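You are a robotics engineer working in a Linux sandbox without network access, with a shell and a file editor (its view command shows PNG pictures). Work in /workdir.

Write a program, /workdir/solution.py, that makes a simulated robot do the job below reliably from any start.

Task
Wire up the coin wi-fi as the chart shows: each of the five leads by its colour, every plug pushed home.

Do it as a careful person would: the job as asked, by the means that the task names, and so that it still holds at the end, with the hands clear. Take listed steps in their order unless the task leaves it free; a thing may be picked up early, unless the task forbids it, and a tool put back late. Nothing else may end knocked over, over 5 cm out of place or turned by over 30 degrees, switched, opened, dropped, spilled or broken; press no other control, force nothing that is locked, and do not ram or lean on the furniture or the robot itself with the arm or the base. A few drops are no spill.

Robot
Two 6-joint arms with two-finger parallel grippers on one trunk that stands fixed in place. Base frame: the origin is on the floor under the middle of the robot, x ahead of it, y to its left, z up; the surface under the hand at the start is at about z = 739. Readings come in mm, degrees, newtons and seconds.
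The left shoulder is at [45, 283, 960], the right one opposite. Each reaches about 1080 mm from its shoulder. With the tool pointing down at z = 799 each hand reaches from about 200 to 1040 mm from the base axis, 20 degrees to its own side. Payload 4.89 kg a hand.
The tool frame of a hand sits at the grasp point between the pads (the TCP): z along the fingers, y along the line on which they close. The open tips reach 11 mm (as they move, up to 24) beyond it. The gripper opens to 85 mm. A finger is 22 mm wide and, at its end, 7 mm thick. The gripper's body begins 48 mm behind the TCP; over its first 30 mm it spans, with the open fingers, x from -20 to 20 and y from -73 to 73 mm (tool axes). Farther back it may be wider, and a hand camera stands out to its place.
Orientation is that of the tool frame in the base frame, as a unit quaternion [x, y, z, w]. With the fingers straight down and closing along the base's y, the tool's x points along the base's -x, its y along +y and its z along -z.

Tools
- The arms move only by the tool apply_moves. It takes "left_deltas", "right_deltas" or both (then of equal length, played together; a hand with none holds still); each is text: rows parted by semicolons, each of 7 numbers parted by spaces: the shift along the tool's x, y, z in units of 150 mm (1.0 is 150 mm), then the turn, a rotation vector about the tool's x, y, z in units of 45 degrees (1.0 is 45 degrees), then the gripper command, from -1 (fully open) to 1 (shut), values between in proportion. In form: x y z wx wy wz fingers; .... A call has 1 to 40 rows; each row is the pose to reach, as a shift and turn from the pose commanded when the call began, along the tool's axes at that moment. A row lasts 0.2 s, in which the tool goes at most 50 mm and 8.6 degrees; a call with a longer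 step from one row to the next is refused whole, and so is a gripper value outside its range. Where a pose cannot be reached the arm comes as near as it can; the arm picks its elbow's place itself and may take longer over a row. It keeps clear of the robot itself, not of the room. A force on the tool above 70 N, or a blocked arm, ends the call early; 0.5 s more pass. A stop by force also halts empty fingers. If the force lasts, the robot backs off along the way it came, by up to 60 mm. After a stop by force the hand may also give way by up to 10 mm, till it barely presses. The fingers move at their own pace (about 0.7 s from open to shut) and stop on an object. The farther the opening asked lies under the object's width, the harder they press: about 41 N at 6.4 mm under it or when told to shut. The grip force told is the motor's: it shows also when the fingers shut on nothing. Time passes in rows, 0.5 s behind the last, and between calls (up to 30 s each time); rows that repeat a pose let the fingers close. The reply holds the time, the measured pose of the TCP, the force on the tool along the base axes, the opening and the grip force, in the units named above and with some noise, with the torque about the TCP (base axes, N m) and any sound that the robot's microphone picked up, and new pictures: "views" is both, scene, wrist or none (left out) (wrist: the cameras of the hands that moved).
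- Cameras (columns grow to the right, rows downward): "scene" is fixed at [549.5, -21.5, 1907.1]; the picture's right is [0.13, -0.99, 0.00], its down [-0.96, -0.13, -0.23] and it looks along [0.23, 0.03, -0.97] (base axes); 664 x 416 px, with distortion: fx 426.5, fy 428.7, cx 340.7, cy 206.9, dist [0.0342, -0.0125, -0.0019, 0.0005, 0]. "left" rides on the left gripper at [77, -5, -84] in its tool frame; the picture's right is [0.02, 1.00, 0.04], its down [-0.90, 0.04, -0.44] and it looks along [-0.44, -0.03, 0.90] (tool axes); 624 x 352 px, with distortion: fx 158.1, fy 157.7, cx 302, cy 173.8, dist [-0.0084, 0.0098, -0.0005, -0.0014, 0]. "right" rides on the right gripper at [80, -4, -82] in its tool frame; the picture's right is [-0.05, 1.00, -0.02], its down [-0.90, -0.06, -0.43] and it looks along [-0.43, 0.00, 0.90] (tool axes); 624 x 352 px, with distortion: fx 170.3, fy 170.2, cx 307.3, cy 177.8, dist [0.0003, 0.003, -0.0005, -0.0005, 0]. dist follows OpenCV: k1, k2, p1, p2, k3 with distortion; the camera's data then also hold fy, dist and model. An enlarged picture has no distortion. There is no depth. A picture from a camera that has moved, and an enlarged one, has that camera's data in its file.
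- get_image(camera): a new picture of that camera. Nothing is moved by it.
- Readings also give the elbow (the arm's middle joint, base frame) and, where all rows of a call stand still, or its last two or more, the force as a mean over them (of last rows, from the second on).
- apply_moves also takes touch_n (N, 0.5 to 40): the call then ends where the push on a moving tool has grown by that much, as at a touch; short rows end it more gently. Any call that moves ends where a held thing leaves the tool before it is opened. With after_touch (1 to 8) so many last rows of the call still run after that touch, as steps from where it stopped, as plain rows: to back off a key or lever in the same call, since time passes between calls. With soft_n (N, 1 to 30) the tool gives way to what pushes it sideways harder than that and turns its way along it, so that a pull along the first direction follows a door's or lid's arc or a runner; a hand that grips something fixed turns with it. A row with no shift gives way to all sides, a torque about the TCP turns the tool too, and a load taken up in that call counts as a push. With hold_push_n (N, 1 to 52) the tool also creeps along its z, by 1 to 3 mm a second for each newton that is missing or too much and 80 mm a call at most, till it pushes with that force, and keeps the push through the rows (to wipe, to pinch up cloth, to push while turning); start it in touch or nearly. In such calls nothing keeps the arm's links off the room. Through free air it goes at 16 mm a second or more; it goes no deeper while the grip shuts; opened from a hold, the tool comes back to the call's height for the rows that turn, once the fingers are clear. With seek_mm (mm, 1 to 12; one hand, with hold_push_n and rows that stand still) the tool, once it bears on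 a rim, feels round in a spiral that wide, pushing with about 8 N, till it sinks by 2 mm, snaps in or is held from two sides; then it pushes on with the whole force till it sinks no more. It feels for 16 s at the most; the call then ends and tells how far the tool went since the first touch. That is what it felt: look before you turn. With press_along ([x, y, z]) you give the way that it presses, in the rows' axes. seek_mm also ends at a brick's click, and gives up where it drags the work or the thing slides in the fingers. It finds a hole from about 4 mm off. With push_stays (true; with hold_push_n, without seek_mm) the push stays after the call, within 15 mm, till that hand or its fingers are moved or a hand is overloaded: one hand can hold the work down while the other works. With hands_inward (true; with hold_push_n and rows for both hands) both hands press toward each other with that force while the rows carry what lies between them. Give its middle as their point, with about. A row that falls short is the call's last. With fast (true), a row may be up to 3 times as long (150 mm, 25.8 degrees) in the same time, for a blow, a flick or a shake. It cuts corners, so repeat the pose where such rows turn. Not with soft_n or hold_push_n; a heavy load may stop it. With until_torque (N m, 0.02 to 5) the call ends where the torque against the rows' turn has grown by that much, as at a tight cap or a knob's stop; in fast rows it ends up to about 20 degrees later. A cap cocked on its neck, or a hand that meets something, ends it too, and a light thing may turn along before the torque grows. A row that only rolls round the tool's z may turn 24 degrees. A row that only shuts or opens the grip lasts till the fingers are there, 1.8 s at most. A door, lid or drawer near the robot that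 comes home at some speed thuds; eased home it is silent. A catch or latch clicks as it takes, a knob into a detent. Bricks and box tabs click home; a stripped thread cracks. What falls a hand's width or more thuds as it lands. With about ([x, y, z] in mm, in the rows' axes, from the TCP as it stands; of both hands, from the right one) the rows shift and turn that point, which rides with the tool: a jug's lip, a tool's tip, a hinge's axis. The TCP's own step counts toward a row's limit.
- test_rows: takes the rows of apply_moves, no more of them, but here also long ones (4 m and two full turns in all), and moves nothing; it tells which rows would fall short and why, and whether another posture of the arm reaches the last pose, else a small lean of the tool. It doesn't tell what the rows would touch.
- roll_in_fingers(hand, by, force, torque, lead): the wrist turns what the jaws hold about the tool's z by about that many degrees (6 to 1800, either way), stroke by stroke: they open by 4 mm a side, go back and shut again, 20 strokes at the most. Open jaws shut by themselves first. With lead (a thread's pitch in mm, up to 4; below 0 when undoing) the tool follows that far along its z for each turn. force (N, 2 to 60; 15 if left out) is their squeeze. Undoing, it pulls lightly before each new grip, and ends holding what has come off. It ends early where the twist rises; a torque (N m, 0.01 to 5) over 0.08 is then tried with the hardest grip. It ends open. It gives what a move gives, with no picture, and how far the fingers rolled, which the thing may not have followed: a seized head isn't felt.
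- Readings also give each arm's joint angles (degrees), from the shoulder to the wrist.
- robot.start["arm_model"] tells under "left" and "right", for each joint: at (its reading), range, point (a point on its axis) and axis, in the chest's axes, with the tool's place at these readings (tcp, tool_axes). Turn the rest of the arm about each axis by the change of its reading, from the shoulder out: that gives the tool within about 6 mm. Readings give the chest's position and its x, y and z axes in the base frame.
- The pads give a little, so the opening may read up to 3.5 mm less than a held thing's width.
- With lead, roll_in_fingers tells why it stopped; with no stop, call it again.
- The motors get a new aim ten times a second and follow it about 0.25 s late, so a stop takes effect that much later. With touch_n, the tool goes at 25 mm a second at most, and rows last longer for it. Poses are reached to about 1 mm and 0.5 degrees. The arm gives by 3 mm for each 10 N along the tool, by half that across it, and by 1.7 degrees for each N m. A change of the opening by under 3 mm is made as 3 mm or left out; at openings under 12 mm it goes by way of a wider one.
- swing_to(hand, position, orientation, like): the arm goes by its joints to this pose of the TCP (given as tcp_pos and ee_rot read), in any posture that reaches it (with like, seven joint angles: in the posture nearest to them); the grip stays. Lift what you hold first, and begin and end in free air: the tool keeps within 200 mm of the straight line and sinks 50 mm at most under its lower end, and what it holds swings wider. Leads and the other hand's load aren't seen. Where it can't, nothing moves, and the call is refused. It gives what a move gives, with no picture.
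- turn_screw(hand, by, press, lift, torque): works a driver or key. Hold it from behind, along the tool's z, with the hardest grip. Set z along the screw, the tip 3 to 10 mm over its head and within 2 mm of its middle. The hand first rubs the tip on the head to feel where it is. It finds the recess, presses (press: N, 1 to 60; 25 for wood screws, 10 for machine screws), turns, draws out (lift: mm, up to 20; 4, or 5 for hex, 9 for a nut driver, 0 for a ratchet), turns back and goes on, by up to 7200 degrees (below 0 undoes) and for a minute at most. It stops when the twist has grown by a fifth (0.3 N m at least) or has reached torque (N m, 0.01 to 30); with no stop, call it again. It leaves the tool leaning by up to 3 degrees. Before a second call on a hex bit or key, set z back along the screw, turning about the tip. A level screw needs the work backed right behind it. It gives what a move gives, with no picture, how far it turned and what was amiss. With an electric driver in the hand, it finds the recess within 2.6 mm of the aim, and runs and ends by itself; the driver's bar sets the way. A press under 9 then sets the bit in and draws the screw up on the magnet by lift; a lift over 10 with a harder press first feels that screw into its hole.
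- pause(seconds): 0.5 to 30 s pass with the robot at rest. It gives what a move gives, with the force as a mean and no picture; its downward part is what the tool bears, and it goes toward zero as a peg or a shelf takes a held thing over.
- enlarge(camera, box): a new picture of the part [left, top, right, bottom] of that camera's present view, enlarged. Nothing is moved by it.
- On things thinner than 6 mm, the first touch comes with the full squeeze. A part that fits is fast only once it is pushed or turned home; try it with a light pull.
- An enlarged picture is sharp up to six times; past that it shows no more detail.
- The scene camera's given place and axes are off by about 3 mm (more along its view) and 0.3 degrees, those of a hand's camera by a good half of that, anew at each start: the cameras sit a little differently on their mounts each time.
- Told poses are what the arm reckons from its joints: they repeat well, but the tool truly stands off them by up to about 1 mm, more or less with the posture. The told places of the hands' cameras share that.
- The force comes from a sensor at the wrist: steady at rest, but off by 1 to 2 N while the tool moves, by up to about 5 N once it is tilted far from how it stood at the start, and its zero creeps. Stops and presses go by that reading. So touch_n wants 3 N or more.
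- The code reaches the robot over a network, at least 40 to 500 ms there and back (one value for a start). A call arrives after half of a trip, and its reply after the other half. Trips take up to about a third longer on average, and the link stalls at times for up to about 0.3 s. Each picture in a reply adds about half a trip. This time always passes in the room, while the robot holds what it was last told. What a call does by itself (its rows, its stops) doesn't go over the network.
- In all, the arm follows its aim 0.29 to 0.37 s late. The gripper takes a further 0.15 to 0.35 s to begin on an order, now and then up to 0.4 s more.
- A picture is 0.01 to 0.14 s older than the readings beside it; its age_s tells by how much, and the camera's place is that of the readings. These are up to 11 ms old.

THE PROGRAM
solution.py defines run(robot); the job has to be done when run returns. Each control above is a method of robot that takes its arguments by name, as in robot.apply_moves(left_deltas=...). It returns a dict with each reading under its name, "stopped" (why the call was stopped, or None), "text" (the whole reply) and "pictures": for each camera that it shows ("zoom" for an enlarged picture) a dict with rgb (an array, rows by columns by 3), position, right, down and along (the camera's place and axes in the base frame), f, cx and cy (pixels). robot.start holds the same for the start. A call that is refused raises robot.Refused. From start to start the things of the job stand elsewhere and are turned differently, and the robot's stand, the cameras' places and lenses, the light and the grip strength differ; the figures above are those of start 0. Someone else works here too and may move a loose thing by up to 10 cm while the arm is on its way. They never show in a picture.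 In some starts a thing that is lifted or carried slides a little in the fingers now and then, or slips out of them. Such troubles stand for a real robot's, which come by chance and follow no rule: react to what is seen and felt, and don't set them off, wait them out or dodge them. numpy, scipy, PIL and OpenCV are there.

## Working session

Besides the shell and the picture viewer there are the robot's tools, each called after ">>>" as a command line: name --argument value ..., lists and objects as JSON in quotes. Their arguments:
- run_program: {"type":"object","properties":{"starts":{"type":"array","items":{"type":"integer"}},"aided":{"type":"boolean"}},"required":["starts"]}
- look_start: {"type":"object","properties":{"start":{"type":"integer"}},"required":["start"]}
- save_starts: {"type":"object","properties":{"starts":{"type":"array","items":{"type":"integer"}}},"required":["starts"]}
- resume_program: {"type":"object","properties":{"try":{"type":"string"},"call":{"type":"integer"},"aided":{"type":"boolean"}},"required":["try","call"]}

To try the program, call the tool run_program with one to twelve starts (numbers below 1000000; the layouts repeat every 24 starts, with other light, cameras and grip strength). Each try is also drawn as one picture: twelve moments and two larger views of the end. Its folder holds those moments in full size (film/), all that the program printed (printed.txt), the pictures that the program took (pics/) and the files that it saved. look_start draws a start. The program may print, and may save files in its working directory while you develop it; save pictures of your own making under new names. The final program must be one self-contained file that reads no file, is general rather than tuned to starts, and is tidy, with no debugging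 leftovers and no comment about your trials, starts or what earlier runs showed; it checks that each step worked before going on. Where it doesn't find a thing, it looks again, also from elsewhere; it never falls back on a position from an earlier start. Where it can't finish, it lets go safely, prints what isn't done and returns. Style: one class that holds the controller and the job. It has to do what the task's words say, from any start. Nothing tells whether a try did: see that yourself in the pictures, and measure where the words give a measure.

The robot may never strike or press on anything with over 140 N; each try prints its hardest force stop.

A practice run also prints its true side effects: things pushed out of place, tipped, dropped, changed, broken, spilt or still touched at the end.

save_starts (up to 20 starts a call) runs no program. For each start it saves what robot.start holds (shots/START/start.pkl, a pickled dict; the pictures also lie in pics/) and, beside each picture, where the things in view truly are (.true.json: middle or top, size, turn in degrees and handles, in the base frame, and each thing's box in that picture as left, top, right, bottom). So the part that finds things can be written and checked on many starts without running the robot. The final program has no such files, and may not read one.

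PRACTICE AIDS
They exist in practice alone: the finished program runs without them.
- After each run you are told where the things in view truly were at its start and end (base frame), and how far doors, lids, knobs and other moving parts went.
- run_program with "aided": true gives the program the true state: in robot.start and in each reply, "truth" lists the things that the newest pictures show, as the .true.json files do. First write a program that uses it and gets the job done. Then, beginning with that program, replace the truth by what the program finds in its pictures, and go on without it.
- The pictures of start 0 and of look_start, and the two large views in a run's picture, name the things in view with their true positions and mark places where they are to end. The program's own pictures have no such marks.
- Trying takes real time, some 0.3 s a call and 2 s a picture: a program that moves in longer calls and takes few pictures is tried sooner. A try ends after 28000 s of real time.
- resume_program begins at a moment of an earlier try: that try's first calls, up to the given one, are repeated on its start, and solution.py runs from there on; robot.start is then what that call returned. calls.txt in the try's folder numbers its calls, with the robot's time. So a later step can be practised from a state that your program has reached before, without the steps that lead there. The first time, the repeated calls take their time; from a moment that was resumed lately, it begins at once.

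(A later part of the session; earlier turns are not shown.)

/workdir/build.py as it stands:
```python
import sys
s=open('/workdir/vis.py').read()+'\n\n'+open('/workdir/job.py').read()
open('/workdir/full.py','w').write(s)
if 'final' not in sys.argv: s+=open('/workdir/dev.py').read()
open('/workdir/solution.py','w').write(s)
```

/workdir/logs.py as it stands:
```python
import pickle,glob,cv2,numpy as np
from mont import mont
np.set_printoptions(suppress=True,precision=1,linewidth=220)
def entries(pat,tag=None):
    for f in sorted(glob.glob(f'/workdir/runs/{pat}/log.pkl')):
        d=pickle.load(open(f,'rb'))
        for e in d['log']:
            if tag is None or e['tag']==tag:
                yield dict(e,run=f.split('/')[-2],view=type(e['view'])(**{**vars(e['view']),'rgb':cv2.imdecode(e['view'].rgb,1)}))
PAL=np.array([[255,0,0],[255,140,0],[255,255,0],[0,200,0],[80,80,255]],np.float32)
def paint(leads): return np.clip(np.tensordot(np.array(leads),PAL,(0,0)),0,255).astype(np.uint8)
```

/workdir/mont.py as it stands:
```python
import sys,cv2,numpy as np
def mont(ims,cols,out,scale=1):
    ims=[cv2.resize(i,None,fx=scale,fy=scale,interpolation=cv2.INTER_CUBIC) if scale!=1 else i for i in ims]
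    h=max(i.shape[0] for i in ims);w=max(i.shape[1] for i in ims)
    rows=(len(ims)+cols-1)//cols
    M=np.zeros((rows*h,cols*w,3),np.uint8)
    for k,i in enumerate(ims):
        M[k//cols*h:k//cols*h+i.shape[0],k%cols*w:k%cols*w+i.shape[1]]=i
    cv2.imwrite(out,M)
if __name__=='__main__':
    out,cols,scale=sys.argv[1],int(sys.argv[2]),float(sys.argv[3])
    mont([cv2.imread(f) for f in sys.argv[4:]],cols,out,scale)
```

View /workdir/v/a.png

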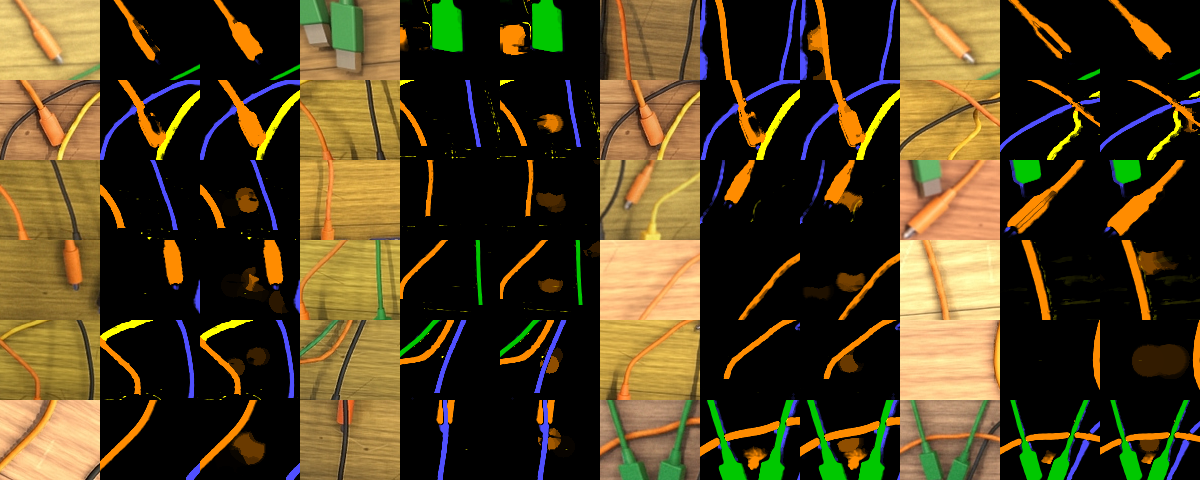

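```bash
cd /workdir && python build.py final && cmp solution.py full.py && wc -l solution.py && grep -n -i -E "truth|scramble|pickle|open\(|imwrite|debug|TODO" solution.py; awk 'length>120' solution.py | wc -l; python -c "import solution"; md5sum solution.py
```

```text
1198 solution.py
0
44b85366e29547747b146a216a260559  solution.py
```

>>> run_program --starts '[4020,4021,4022,4023,4024,4025,4026,4027,4028,4029,4030,4031]'

```text
start 4020: the program ran to its end; ended at 798 s after 388 calls; force stops 0; side effects: none; picture: runs/038_start4020/film.png
truly, at the start (base frame, mm): red lead middle [634.0, 149.0, 743.0]; red plug middle [694.0, 239.0, 745.0], turned -59.0 degrees; red plug middle [751.0, 158.0, 745.0], turned -81.0 degrees; yellow lead middle [702.0, 142.0, 742.0]; yellow plug middle [794.0, 212.0, 745.0], turned -79.0 degrees; yellow plug middle [813.0, 114.0, 745.0], turned -79.0 degrees; black lead middle [757.0, 36.0, 742.0]; black plug middle [855.0, 75.0, 745.0], turned -106.0 degrees; black plug middle [856.0, -51.0, 745.0], turned -114.0 degrees; orange lead middle [654.0, -139.0, 743.0]; orange plug middle [752.0, -94.0, 745.0], turned -85.0 degrees; orange plug middle [757.0, -155.0, 745.0], turned -75.0 degrees; green lead middle [657.0, -188.0, 742.0]; green plug middle [783.0, -134.0, 745.0], turned -89.0 degrees; green plug middle [729.0, -280.0, 745.0], turned -113.0 degrees
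truly, at the end (base frame, mm): red lead middle [778.0, 207.0, 763.0]; red plug middle [878.0, 276.0, 785.0], turned -92.0 degrees; red plug middle [872.0, 141.0, 784.0], turned -93.0 degrees; yellow lead middle [793.0, 98.0, 776.0]; yellow plug middle [878.0, 225.0, 784.0], turned -92.0 degrees; yellow plug middle [868.0, -34.0, 784.0], turned -93.0 degrees; black lead middle [774.0, 8.0, 761.0]; black plug middle [871.0, 90.0, 784.0], turned -92.0 degrees; black plug middle [864.0, -84.0, 784.0], turned -93.0 degrees; orange lead middle [786.0, -83.0, 767.0]; orange plug middle [869.0, 40.0, 784.0], turned -92.0 degrees; orange plug middle [859.0, -214.0, 784.0], turned -92.0 degrees; green lead middle [767.0, -189.0, 762.0]; green plug middle [864.0, -134.0, 784.0], turned -92.0 degrees; green plug middle [859.0, -264.0, 784.0], turned -93.0 degrees

start 4021: the program ran to its end; ended at 783 s after 346 calls; force stops 0; side effects: none; picture: runs/038_start4021/film.png
truly, at the start (base frame, mm): red lead middle [752.0, 276.0, 743.0]; red plug middle [864.0, 303.0, 746.0], turned -114.0 degrees; red plug middle [807.0, 148.0, 746.0], turned -142.0 degrees; yellow lead middle [674.0, 70.0, 743.0]; yellow plug middle [776.0, 114.0, 746.0], turned -103.0 degrees; yellow plug middle [770.0, -23.0, 746.0], turned -117.0 degrees; black lead middle [620.0, -212.0, 744.0]; black plug middle [710.0, -163.0, 746.0], turned -91.0 degrees; black plug middle [734.0, -250.0, 746.0], turned -90.0 degrees; orange lead middle [695.0, -272.0, 743.0]; orange plug middle [756.0, -218.0, 746.0], turned -92.0 degrees; orange plug middle [824.0, -269.0, 746.0], turned -74.0 degrees; green lead middle [616.0, -390.0, 743.0]; green plug middle [716.0, -359.0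, 746.0], turned -109.0 degrees; green plug middle [713.0, -478.0, 746.0], turned -111.0 degrees
truly, at the end (base frame, mm): red lead middle [755.0, 91.0, 763.0]; red plug middle [854.0, 156.0, 785.0], turned -92.0 degrees; red plug middle [851.0, 21.0, 785.0], turned -92.0 degrees; yellow lead middle [776.0, -21.0, 764.0]; yellow plug middle [855.0, 106.0, 785.0], turned -91.0 degrees; yellow plug middle [848.0, -153.0, 785.0], turned -91.0 degrees; black lead middle [754.0, -113.0, 763.0]; black plug middle [850.0, -29.0, 785.0], turned -91.0 degrees; black plug middle [845.0, -203.0, 785.0], turned -92.0 degrees; orange lead middle [767.0, -205.0, 770.0]; orange plug middle [848.0, -79.0, 785.0], turned -91.0 degrees; orange plug middle [842.0, -333.0, 785.0], turned -92.0 degrees; green lead middle [745.0, -314.0, 763.0]; green plug middle [846.0, -253.0, 785.0], turned -91.0 degrees; green plug middle [842.0, -384.0, 785.0], turned -91.0 degrees

start 4022: the program ran to its end; ended at 806 s after 370 calls; force stops 0; side effects: none; picture: runs/038_start4022/film.png
truly, at the start (base frame, mm): red lead middle [633.0, 309.0, 743.0]; red plug middle [755.0, 337.0, 746.0], turned -95.0 degrees; red plug middle [708.0, 236.0, 746.0], turned -93.0 degrees; yellow lead middle [639.0, -45.0, 745.0]; yellow plug middle [667.0, 64.0, 746.0], turned -49.0 degrees; yellow plug middle [771.0, -25.0, 746.0], turned -63.0 degrees; black lead middle [719.0, -46.0, 744.0]; black plug middle [820.0, 26.0, 746.0], turned -103.0 degrees; black plug middle [798.0, -72.0, 746.0], turned -103.0 degrees; orange lead middle [703.0, -161.0, 745.0]; orange plug middle [782.0, -107.0, 746.0], turned -101.0 degrees; orange plug middle [822.0, -229.0, 746.0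], turned -112.0 degrees; green lead middle [743.0, -415.0, 743.0]; green plug middle [784.0, -318.0, 746.0], turned -27.0 degrees; green plug middle [820.0, -342.0, 746.0], turned -28.0 degrees
truly, at the end (base frame, mm): red lead middle [739.0, 144.0, 763.0]; red plug middle [828.0, 220.0, 785.0], turned -83.0 degrees; red plug middle [844.0, 86.0, 785.0], turned -83.0 degrees; yellow lead middle [777.0, 27.0, 776.0]; yellow plug middle [836.0, 170.0, 785.0], turned -83.0 degrees; yellow plug middle [866.0, -88.0, 786.0], turned -83.0 degrees; black lead middle [777.0, -81.0, 764.0]; black plug middle [850.0, 36.0, 785.0], turned -83.0 degrees; black plug middle [871.0, -137.0, 785.0], turned -85.0 degrees; orange lead middle [794.0, -148.0, 767.0]; orange plug middle [856.0, -13.0, 785.0], turned -83.0 degrees; orange plug middle [886.0, -266.0, 785.0], turned -84.0 degrees; green lead middle [788.0, -259.0, 764.0]; green plug middle [878.0, -187.0, 785.0], turned -83.0 degrees; green plug middle [894.0, -316.0, 785.0], turned -83.0 degrees

start 4023: the program ran to its end; ended at 935 s after 414 calls; force stops 0; side effects: none; picture: runs/038_start4023/film.png
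truly, at the start (base frame, mm): red lead middle [661.0, 564.0, 739.0]; red plug middle [776.0, 570.0, 742.0], turned -119.0 degrees; red plug middle [707.0, 440.0, 742.0], turned -143.0 degrees; yellow lead middle [625.0, 330.0, 739.0]; yellow plug middle [734.0, 311.0, 742.0], turned -124.0 degrees; yellow plug middle [687.0, 230.0, 742.0], turned -127.0 degrees; black lead middle [634.0, 129.0, 739.0]; black plug middle [720.0, 201.0, 742.0], turned -69.0 degrees; black plug middle [737.0, 139.0, 742.0], turned -60.0 degrees; orange lead middle [720.0, 11.0, 739.0]; orange plug middle [768.0, 121.0, 742.0], turned -45.0 degrees; orange plug middle [851.0, -53.0, 742.0], turned -102.0 degrees; green lead middle [720.0, 1.0, 740.0]; green plug middle [836.0, 52.0, 742.0], turned -98.0 degrees; green plug middle [797.0, -106.0, 742.0], turned -123.0 degrees
truly, at the end (base frame, mm): red lead middle [694.0, 358.0, 759.0]; red plug middle [772.0, 447.0, 781.0], turned -76.0 degrees; red plug middle [805.0, 316.0, 781.0], turned -77.0 degrees; yellow lead middle [741.0, 255.0, 766.0]; yellow plug middle [786.0, 399.0, 781.0], turned -76.0 degrees; yellow plug middle [849.0, 147.0, 781.0], turned -76.0 degrees; black lead middle [748.0, 159.0, 758.0]; black plug middle [817.0, 268.0, 781.0], turned -76.0 degrees; black plug middle [859.0, 98.0, 781.0], turned -76.0 degrees; orange lead middle [786.0, 79.0, 758.0]; orange plug middle [829.0, 219.0, 780.0], turned -76.0 degrees; orange plug middle [890.0, -28.0, 781.0], turned -77.0 degrees; green lead middle [791.0, -36.0, 759.0]; green plug middle [873.0, 50.0, 781.0], turned -76.0 degrees; green plug middle [904.0, -76.0, 781.0], turned -76.0 degrees

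start 4024: the program ran to its end; ended at 907 s after 377 calls; force stops 0; side effects: none; picture: runs/038_start4024/film.png
truly, at the start (base frame, mm): red lead middle [623.0, 114.0, 738.0]; red plug middle [673.0, 211.0, 740.0], turned -55.0 degrees; red plug middle [723.0, 156.0, 740.0], turned -34.0 degrees; yellow lead middle [673.0, 119.0, 737.0]; yellow plug middle [753.0, 202.0, 740.0], turned -70.0 degrees; yellow plug middle [788.0, 108.0, 740.0], turned -70.0 degrees; black lead middle [751.0, -75.0, 737.0]; black plug middle [837.0, -34.0, 740.0], turned -97.0 degrees; black plug middle [863.0, -84.0, 740.0], turned -62.0 degrees; orange lead middle [736.0, 22.0, 738.0]; orange plug middle [854.0, -4.0, 740.0], turned -131.0 degrees; orange plug middle [789.0, -58.0, 740.0], turned -107.0 degrees; green lead middle [837.0, -427.0, 737.0]; green plug middle [862.0, -305.0, 740.0], turned -26.0 degrees; green plug middle [897.0, -365.0, 740.0], turned -4.0 degrees
truly, at the end (base frame, mm): red lead middle [732.0, 188.0, 758.0]; red plug middle [817.0, 269.0, 779.0], turned -80.0 degrees; red plug middle [840.0, 136.0, 779.0], turned -80.0 degrees; yellow lead middle [772.0, 79.0, 765.0]; yellow plug middle [827.0, 220.0, 779.0], turned -80.0 degrees; yellow plug middle [872.0, -36.0, 779.0], turned -80.0 degrees; black lead middle [773.0, -15.0, 755.0]; black plug middle [849.0, 87.0, 779.0], turned -80.0 degrees; black plug middle [879.0, -85.0, 779.0], turned -80.0 degrees; orange lead middle [803.0, -103.0, 762.0]; orange plug middle [857.0, 38.0, 779.0], turned -80.0 degrees; orange plug middle [902.0, -213.0, 779.0], turned -81.0 degrees; green lead middle [803.0, -214.0, 758.0]; green plug middle [889.0, -134.0, 779.0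], turned -80.0 degrees; green plug middle [912.0, -262.0, 779.0], turned -80.0 degrees

start 4025: the program ran to its end; ended at 824 s after 394 calls; force stops 0; side effects: none; picture: runs/038_start4025/film.png
truly, at the start (base frame, mm): red lead middle [742.0, 348.0, 740.0]; red plug middle [841.0, 388.0, 744.0], turned -124.0 degrees; red plug middle [821.0, 230.0, 744.0], turned -120.0 degrees; yellow lead middle [764.0, 163.0, 740.0]; yellow plug middle [867.0, 191.0, 744.0], turned -81.0 degrees; yellow plug middle [862.0, 96.0, 744.0], turned -117.0 degrees; black lead middle [696.0, -1.0, 740.0]; black plug middle [752.0, 105.0, 744.0], turned -55.0 degrees; black plug middle [823.0, -33.0, 744.0], turned -90.0 degrees; orange lead middle [702.0, -143.0, 740.0]; orange plug middle [833.0, -117.0, 744.0], turned -95.0 degrees; orange plug middle [765.0, -217.0, 744.0], turned -98.0 degrees; green lead middle [651.0, -351.0, 740.0]; green plug middle [733.0, -309.0, 744.0], turned -103.0 degrees; green plug middle [766.0, -352.0, 744.0], turned -65.0 degrees
truly, at the end (base frame, mm): red lead middle [794.0, 192.0, 761.0]; red plug middle [896.0, 253.0, 783.0], turned -94.0 degrees; red plug middle [886.0, 118.0, 782.0], turned -94.0 degrees; yellow lead middle [807.0, 79.0, 766.0]; yellow plug middle [894.0, 202.0, 783.0], turned -94.0 degrees; yellow plug middle [875.0, -57.0, 783.0], turned -95.0 degrees; black lead middle [783.0, -15.0, 758.0]; black plug middle [882.0, 68.0, 782.0], turned -95.0 degrees; black plug middle [869.0, -106.0, 782.0], turned -95.0 degrees; orange lead middle [792.0, -101.0, 765.0]; orange plug middle [878.0, 18.0, 782.0], turned -93.0 degrees; orange plug middle [859.0, -236.0, 783.0], turned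 -95.0 degrees; green lead middle [763.0, -215.0, 761.0]; green plug middle [867.0, -156.0, 783.0], turned -94.0 degrees; green plug middle [857.0, -286.0, 783.0], turned -94.0 degrees

start 4026: the program ran to its end; ended at 1174 s after 594 calls; force stops 0; side effects: none; picture: runs/038_start4026/film.png
truly, at the start (base frame, mm): red lead middle [815.0, 36.0, 742.0]; red plug middle [951.0, 30.0, 745.0], turned -105.0 degrees; red plug middle [859.0, -37.0, 745.0], turned -92.0 degrees; yellow lead middle [622.0, -178.0, 742.0]; yellow plug middle [732.0, -159.0, 745.0], turned -105.0 degrees; yellow plug middle [714.0, -251.0, 745.0], turned -105.0 degrees; black lead middle [684.0, -334.0, 742.0]; black plug middle [814.0, -290.0, 745.0], turned -89.0 degrees; black plug middle [730.0, -455.0, 745.0], turned -137.0 degrees; orange lead middle [607.0, -453.0, 743.0]; orange plug middle [687.0, -375.0, 746.0], turned -88.0 degrees; orange plug middle [723.0, -530.0, 745.0], turned -97.0 degrees; green lead middle [538.0, -410.0, 743.0]; green plug middle [665.0, -440.0, 746.0], turned -125.0 degrees; green plug middle [551.0, -529.0, 745.0], turned -146.0 degrees
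truly, at the end (base frame, mm): red lead middle [776.0, -80.0, 762.0]; red plug middle [886.0, -43.0, 784.0], turned -104.0 degrees; red plug middle [853.0, -174.0, 784.0], turned -104.0 degrees; yellow lead middle [769.0, -197.0, 770.0]; yellow plug middle [875.0, -92.0, 784.0], turned -103.0 degrees; yellow plug middle [813.0, -344.0, 784.0], turned -104.0 degrees; black lead middle [730.0, -289.0, 759.0]; black plug middle [841.0, -223.0, 784.0], turned -103.0 degrees; black plug middle [799.0, -392.0, 784.0], turned -105.0 degrees; orange lead middle [743.0, -373.0, 779.0]; orange plug middle [829.0, -271.0, 784.0], turned -104.0 degrees; orange plug middle [768.0, -518.0, 784.0], turned -105.0 degrees; green lead middle [676.0, -481.0, 766.0]; green plug middle [789.0, -441.0, 784.0], turned -104.0 degrees; green plug middle [758.0, -567.0, 784.0], turned -104.0 degrees

start 4027: the program ran to its end; ended at 952 s after 373 calls; force stops 0; side effects: none; picture: runs/038_start4027/film.png
truly, at the start (base frame, mm): red lead middle [655.0, 333.0, 748.0]; red plug middle [768.0, 394.0, 751.0], turned -72.0 degrees; red plug middle [742.0, 280.0, 751.0], turned -79.0 degrees; yellow lead middle [708.0, 178.0, 748.0]; yellow plug middle [822.0, 156.0, 751.0], turned -140.0 degrees; yellow plug middle [714.0, 42.0, 751.0], turned -170.0 degrees; black lead middle [687.0, 62.0, 748.0]; black plug middle [810.0, 98.0, 751.0], turned -94.0 degrees; black plug middle [766.0, 6.0, 751.0], turned -86.0 degrees; orange lead middle [719.0, -104.0, 748.0]; orange plug middle [808.0, -58.0, 751.0], turned -96.0 degrees; orange plug middle [830.0, -124.0, 751.0], turned -73.0 degrees; green lead middle [701.0, -235.0, 748.0]; green plug middle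 [788.0, -228.0, 751.0], turned -131.0 degrees; green plug middle [809.0, -290.0, 751.0], turned -99.0 degrees
truly, at the end (base frame, mm): red lead middle [774.0, 242.0, 769.0]; red plug middle [872.0, 305.0, 790.0], turned -91.0 degrees; red plug middle [871.0, 170.0, 790.0], turned -91.0 degrees; yellow lead middle [794.0, 126.0, 775.0]; yellow plug middle [873.0, 255.0, 790.0], turned -90.0 degrees; yellow plug middle [871.0, -4.0, 790.0], turned -92.0 degrees; black lead middle [777.0, 36.0, 767.0]; black plug middle [871.0, 120.0, 790.0], turned -91.0 degrees; black plug middle [869.0, -54.0, 789.0], turned -91.0 degrees; orange lead middle [792.0, -57.0, 771.0]; orange plug middle [870.0, 70.0, 789.0], turned -91.0 degrees; orange plug middle [868.0, -184.0, 790.0], turned -91.0 degrees; green lead middle [771.0, -172.0, 768.0]; green plug middle [871.0, -104.0, 790.0], turned -90.0 degrees; green plug middle [870.0, -234.0, 790.0], turned -90.0 degrees

start 4028: the program ran to its end; ended at 1491 s after 679 calls; force stops 0; side effects: none; picture: runs/038_start4028/film.png
truly, at the start (base frame, mm): red lead middle [643.0, 310.0, 741.0]; red plug middle [730.0, 325.0, 744.0], turned -120.0 degrees; red plug middle [750.0, 243.0, 744.0], turned -104.0 degrees; yellow lead middle [645.0, 80.0, 741.0]; yellow plug middle [757.0, 124.0, 744.0], turned -118.0 degrees; yellow plug middle [731.0, 9.0, 744.0], turned -82.0 degrees; black lead middle [720.0, -109.0, 741.0]; black plug middle [798.0, -62.0, 744.0], turned -91.0 degrees; black plug middle [842.0, -125.0, 744.0], turned -80.0 degrees; orange lead middle [741.0, -128.0, 744.0]; orange plug middle [830.0, -53.0, 745.0], turned -94.0 degrees; orange plug middle [850.0, -170.0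, 744.0], turned -72.0 degrees; green lead middle [805.0, -382.0, 741.0]; green plug middle [850.0, -273.0, 744.0], turned -53.0 degrees; green plug middle [935.0, -383.0, 744.0], turned -71.0 degrees
truly, at the end (base frame, mm): red lead middle [750.0, 167.0, 761.0]; red plug middle [836.0, 248.0, 783.0], turned -82.0 degrees; red plug middle [856.0, 114.0, 783.0], turned -82.0 degrees; yellow lead middle [791.0, 55.0, 769.0]; yellow plug middle [845.0, 198.0, 783.0], turned -81.0 degrees; yellow plug middle [883.0, -59.0, 783.0], turned -82.0 degrees; black lead middle [784.0, -36.0, 760.0]; black plug middle [863.0, 64.0, 783.0], turned -81.0 degrees; black plug middle [889.0, -108.0, 783.0], turned -82.0 degrees; orange lead middle [814.0, -120.0, 765.0]; orange plug middle [871.0, 15.0, 783.0], turned -82.0 degrees; orange plug middle [907.0, -237.0, 783.0], turned -82.0 degrees; green lead middle [809.0, -236.0, 762.0]; green plug middle [898.0, -158.0, 783.0], turned -82.0 degrees; green plug middle [917.0, -286.0, 783.0], turned -82.0 degrees

start 4029: the program ran to its end; ended at 1151 s after 478 calls; force stops 0; side effects: none; picture: runs/038_start4029/film.png
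truly, at the start (base frame, mm): red lead middle [652.0, 228.0, 745.0]; red plug middle [722.0, 311.0, 748.0], turned -77.0 degrees; red plug middle [778.0, 186.0, 748.0], turned -90.0 degrees; yellow lead middle [634.0, 56.0, 747.0]; yellow plug middle [689.0, 164.0, 748.0], turned -57.0 degrees; yellow plug middle [756.0, 53.0, 749.0], turned -63.0 degrees; black lead middle [728.0, 52.0, 747.0]; black plug middle [808.0, 139.0, 748.0], turned -110.0 degrees; black plug middle [822.0, -42.0, 748.0], turned -140.0 degrees; orange lead middle [690.0, -156.0, 746.0]; orange plug middle [794.0, -75.0, 748.0], turned -78.0 degrees; orange plug middle [783.0, -232.0, 748.0], turned -86.0 degrees; green lead middle [690.0, -271.0, 745.0]; green plug middle [801.0, -194.0, 748.0], turned -80.0 degrees; green plug middle [781.0, -328.0, 748.0], turned -77.0 degrees
truly, at the end (base frame, mm): red lead middle [783.0, 230.0, 764.0]; red plug middle [888.0, 286.0, 787.0], turned -97.0 degrees; red plug middle [872.0, 152.0, 787.0], turned -97.0 degrees; yellow lead middle [792.0, 114.0, 769.0]; yellow plug middle [884.0, 236.0, 787.0], turned -97.0 degrees; yellow plug middle [853.0, -22.0, 787.0], turned -97.0 degrees; black lead middle [765.0, 7.0, 767.0]; black plug middle [866.0, 102.0, 787.0], turned -96.0 degrees; black plug middle [845.0, -71.0, 787.0], turned -97.0 degrees; orange lead middle [768.0, -65.0, 769.0]; orange plug middle [859.0, 53.0, 787.0], turned -97.0 degrees; orange plug middle [829.0, -200.0, 787.0], turned -99.0 degrees; green lead middle [734.0, -174.0, 765.0]; green plug middle [841.0, -121.0, 787.0], turned -97.0 degrees; green plug middle [825.0, -250.0, 787.0], turned -97.0 degrees

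start 4030: the program ran to its end; ended at 734 s after 350 calls; force stops 0; side effects: none; picture: runs/038_start4030/film.png
truly, at the start (base frame, mm): red lead middle [559.0, 142.0, 725.0]; red plug middle [663.0, 165.0, 737.0], turned -124.0 degrees; red plug middle [641.0, 51.0, 737.0], turned -111.0 degrees; yellow lead middle [749.0, 128.0, 734.0]; yellow plug middle [852.0, 112.0, 737.0], turned -119.0 degrees; yellow plug middle [838.0, 67.0, 737.0], turned -113.0 degrees; black lead middle [722.0, -166.0, 735.0]; black plug middle [772.0, -52.0, 737.0], turned -54.0 degrees; black plug middle [852.0, -206.0, 737.0], turned -89.0 degrees; orange lead middle [720.0, -202.0, 734.0]; orange plug middle [799.0, -120.0, 737.0], turned -86.0 degrees; orange plug middle [834.0, -292.0, 737.0], turned -114.0 degrees; green lead middle [839.0, -486.0, 734.0]; green plug middle [861.0, -365.0, 737.0], turned -38.0 degrees; green plug middle [966.0, -468.0, 737.0], turned -60.0 degrees
truly, at the end (base frame, mm): red lead middle [769.0, 119.0, 755.0]; red plug middle [860.0, 198.0, 776.0], turned -85.0 degrees; red plug middle [871.0, 63.0, 776.0], turned -85.0 degrees; yellow lead middle [799.0, 12.0, 762.0]; yellow plug middle [866.0, 148.0, 776.0], turned -85.0 degrees; yellow plug middle [888.0, -111.0, 776.0], turned -85.0 degrees; black lead middle [791.0, -84.0, 754.0]; black plug middle [876.0, 13.0, 776.0], turned -85.0 degrees; black plug middle [891.0, -161.0, 776.0], turned -85.0 degrees; orange lead middle [815.0, -170.0, 757.0]; orange plug middle [880.0, -37.0, 776.0], turned -85.0 degrees; orange plug middle [902.0, -290.0, 776.0], turned -86.0 degrees; green lead middle [802.0, -284.0, 761.0]; green plug middle [897.0, -211.0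, 776.0], turned -85.0 degrees; green plug middle [908.0, -340.0, 776.0], turned -85.0 degrees

start 4031: the program ran to its end; ended at 824 s after 400 calls; force stops 0; side effects: none; picture: runs/038_start4031/film.png
truly, at the start (base frame, mm): red lead middle [637.0, 355.0, 745.0]; red plug middle [717.0, 296.0, 748.0], turned -159.0 degrees; red plug middle [688.0, 262.0, 748.0], turned -126.0 degrees; yellow lead middle [678.0, 175.0, 745.0]; yellow plug middle [801.0, 213.0, 748.0], turned -94.0 degrees; yellow plug middle [758.0, 103.0, 748.0], turned -96.0 degrees; black lead middle [747.0, 73.0, 746.0]; black plug middle [829.0, 61.0, 748.0], turned -151.0 degrees; black plug middle [827.0, -28.0, 748.0], turned -127.0 degrees; orange lead middle [735.0, -149.0, 745.0]; orange plug middle [802.0, -63.0, 748.0], turned -75.0 degrees; orange plug middle [864.0, -194.0, 748.0], turned -94.0 degrees; green lead middle [696.0, -346.0, 745.0]; green plug middle [723.0, -225.0, 748.0], turned -40.0 degrees; green plug middle [805.0, -314.0, 748.0], turned -30.0 degrees
truly, at the end (base frame, mm): red lead middle [765.0, 186.0, 766.0]; red plug middle [858.0, 262.0, 787.0], turned -86.0 degrees; red plug middle [867.0, 127.0, 787.0], turned -86.0 degrees; yellow lead middle [793.0, 77.0, 774.0]; yellow plug middle [863.0, 212.0, 787.0], turned -86.0 degrees; yellow plug middle [881.0, -47.0, 787.0], turned -86.0 degrees; black lead middle [784.0, -17.0, 763.0]; black plug middle [871.0, 77.0, 787.0], turned -86.0 degrees; black plug middle [883.0, -97.0, 786.0], turned -86.0 degrees; orange lead middle [806.0, -104.0, 769.0]; orange plug middle [874.0, 27.0, 787.0], turned -86.0 degrees; orange plug middle [892.0, -227.0, 786.0], turned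 -86.0 degrees; green lead middle [795.0, -216.0, 765.0]; green plug middle [888.0, -147.0, 786.0], turned -86.0 degrees; green plug middle [897.0, -277.0, 787.0], turned -86.0 degrees
```

```bash
cd /workdir && export OMP_NUM_THREADS=1; cat > ends.py <<'EOF'
import sys,numpy as np
from scipy.optimize import least_squares
Y=np.array([360,225,310,50,175,0,125,-130,-50,-180.]);X=np.array([0,0,1.6,1.6,0,0,0,0,1.6,1.6])
for l in sys.stdin:
    n,*v=l.split();P=np.array(v,float).reshape(10,2)
    def res(p):
        c,s=np.cos(p[2]),np.sin(p[2]);return ((P-p[:2])@np.array([[c,-s],[s,c]])-np.c_[X,Y]).ravel()
    r=least_squares(res,[*P[5],0]).fun.reshape(10,2)
    print(n,'farthest out %.1f mm, farthest aside %.1f mm'%(-r[:,0].min(),abs(r[:,1]).max()))
EOF
python ends.py <<'EOF'
4020 878 276 872 141 878 225 868 -34 871 90 864 -84 869 40 859 -214 864 -134 859 -264
4021 854 156 851 21 855 106 848 -153 850 -29 845 -203 848 -79 842 -333 846 -253 842 -384
4022 828 220 844 86 836 170 866 -88 850 36 871 -137 856 -13 886 -266 878 -187 894 -316
4023 772 447 805 316 786 399 849 147 817 268 859 98 829 219 890 -28 873 50 904 -76
4024 817 269 840 136 827 220 872 -36 849 87 879 -85 857 38 902 -213 889 -134 912 -262
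4025 896 253 886 118 894 202 875 -57 882 68 869 -106 878 18 859 -236 867 -156 857 -286
4026 886 -43 853 -174 875 -92 813 -344 841 -223 799 -392 829 -271 768 -518 789 -441 758 -567
4027 872 305 871 170 873 255 871 -4 871 120 869 -54 870 70 868 -184 871 -104 870 -234
4028 836 248 856 114 845 198 883 -59 863 64 889 -108 871 15 907 -237 898 -158 917 -286
4029 888 286 872 152 884 236 853 -22 866 102 845 -71 859 53 829 -200 841 -121 825 -250
4030 860 198 871 63 866 148 888 -111 876 13 891 -161 880 -37 902 -290 897 -211 908 -340
4031 858 262 867 127 863 212 881 -47 871 77 883 -97 874 27 892 -227 888 -147 897 -277
EOF
for r in 4026 4028; do python replay.py 038_start$r | sed 's/ [0-9]*t//g'; done
```

```text
4020 farthest out 0.8 mm, farthest aside 0.7 mm
4021 farthest out 0.4 mm, farthest aside 0.6 mm
4022 farthest out 0.5 mm, farthest aside 0.6 mm
4023 farthest out 0.4 mm, farthest aside 0.4 mm
4024 farthest out 0.4 mm, farthest aside 0.3 mm
4025 farthest out 0.4 mm, farthest aside 0.6 mm
4026 farthest out 0.3 mm, farthest aside 0.7 mm
4027 farthest out 0.4 mm, farthest aside 0.5 mm
4028 farthest out 0.8 mm, farthest aside 0.5 mm
4029 farthest out 1.0 mm, farthest aside 0.4 mm
4030 farthest out 0.5 mm, farthest aside 0.5 mm
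4031 farthest out 0.3 mm, farthest aside 0.4 mm
[ 809.4 -396.3  739.1] -14.31781679508779
 35C(-100,343) 47H(-102,225) 69H(-102,225) 108C(-119,-45) 119H(-101,0) 145C(-88,93) 156H(-103,175) 182C(-203,208) 192H(-102,201) 217C(-71,389) 241C(-133,391) 251H(-104,360) 276C(-139,232) 286H(-103,225) 315C(-191,-52) 340C(-115,-160) 350H(-101,-130) 375C(-182,-45) 399C(-269,-106) 409H(-100,-180) 433C(-165,167) 457C(-236,197) 467H(-102,150) 491C(-164,36) 515C(-166,-9) 539C(-187,-82) 563C(-167,-96) 572H(-101,-50) 597C(-226,-129) 621C(-215,-83) 630H(-102,125) 651C(-16,299)
[ 900.2 -108.6  739.4] 8.309590138575597
 37C(-123,-11) 49H(-102,0) 79C(-131,-191) 106C(-159,67) 133C(-165,288) 144H(-104,199) 176C(-160,390) 186H(-103,224) 211C(-141,384) 221H(-103,359) 245C(-139,103) 267C(-141,102) 280s 281s 282s 283s 286C(-132,104) 298s 299s 301s 302s 304C(-134,103) 327C(-137,100) 351C(-139,99) 372C(-120,128) 393C(-120,129) 406s 407s 408s 409s 411C(-116,131) 424s 425s 426s 427s 429C(-117,131) 451C(-127,-44) 460H(-101,-130) 484C(-180,-199) 494H(-102,-50) 519C(-116,-196) 528H(-102,-180) 551C(-126,88) 575C(-118,81) 599C(-133,61) 608H(-103,174) 631C(-163,48) 653C(-158,39) 663H(-103,124) 686C(-204,135) 710C(-253,154) 719H(-102,150) 735C(-15,-89) 737C(-17,116)
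```

View /workdir/runs/038_start4028/film.png

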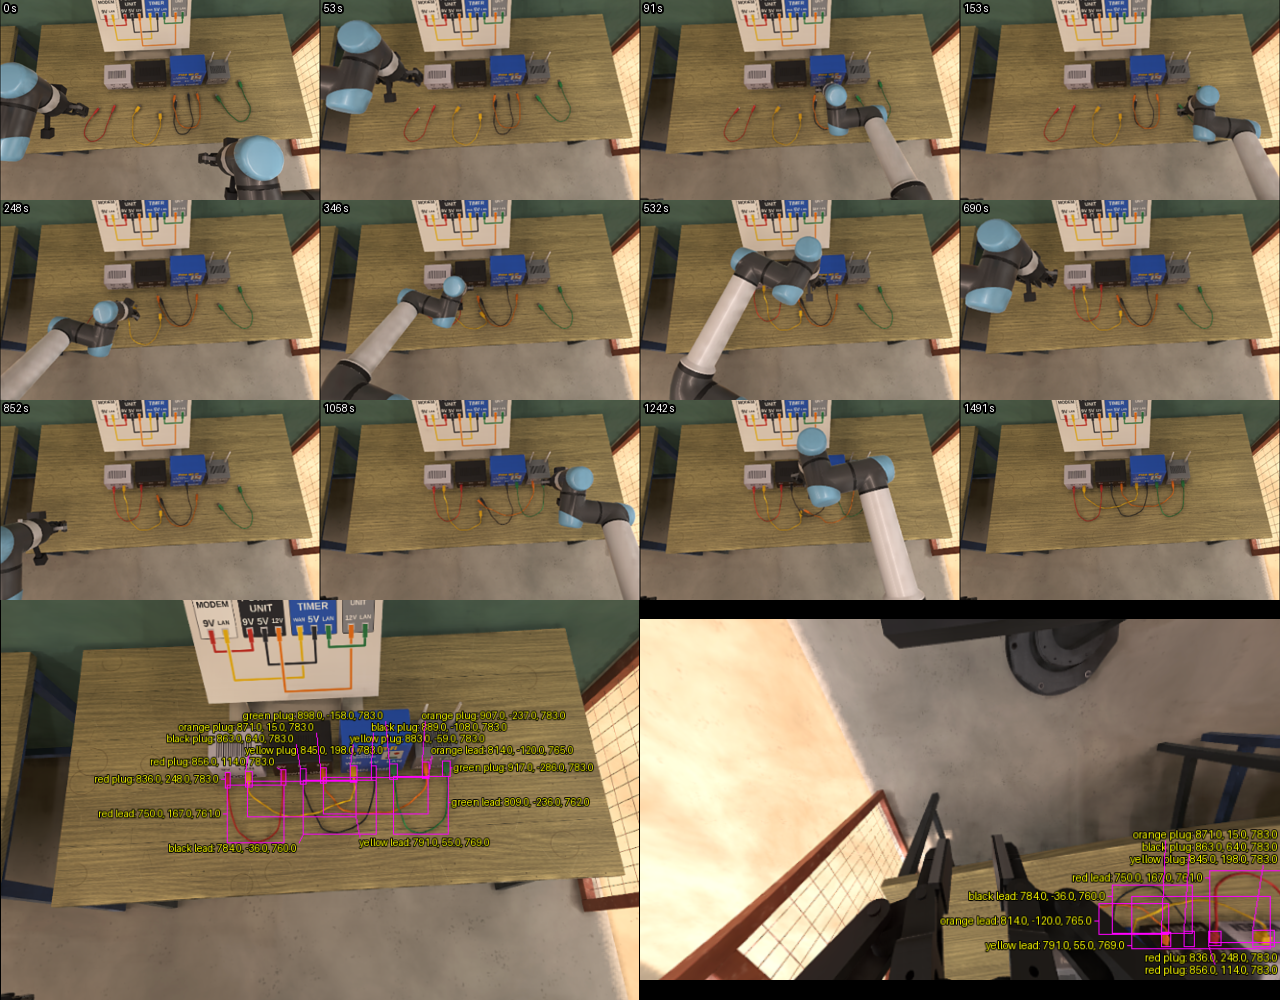

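```bash
cd /workdir && md5sum solution.py && wc -l solution.py && python -c "import ast;ast.parse(open('solution.py').read())" && grep -nE "open\(|imwrite|pickle|truth|np\.save|\.save\(" solution.py; cat ends.py
```

```text
44b85366e29547747b146a216a260559  solution.py
1198 solution.py
import sys,numpy as np
from scipy.optimize import least_squares
Y=np.array([360,225,310,50,175,0,125,-130,-50,-180.]);X=np.array([0,0,1.6,1.6,0,0,0,0,1.6,1.6])
for l in sys.stdin:
    n,*v=l.split();P=np.array(v,float).reshape(10,2)
    def res(p):
        c,s=np.cos(p[2]),np.sin(p[2]);return ((P-p[:2])@np.array([[c,-s],[s,c]])-np.c_[X,Y]).ravel()
    r=least_squares(res,[*P[5],0]).fun.reshape(10,2)
    print(n,'farthest out %.1f mm, farthest aside %.1f mm'%(-r[:,0].min(),abs(r[:,1]).max()))
```

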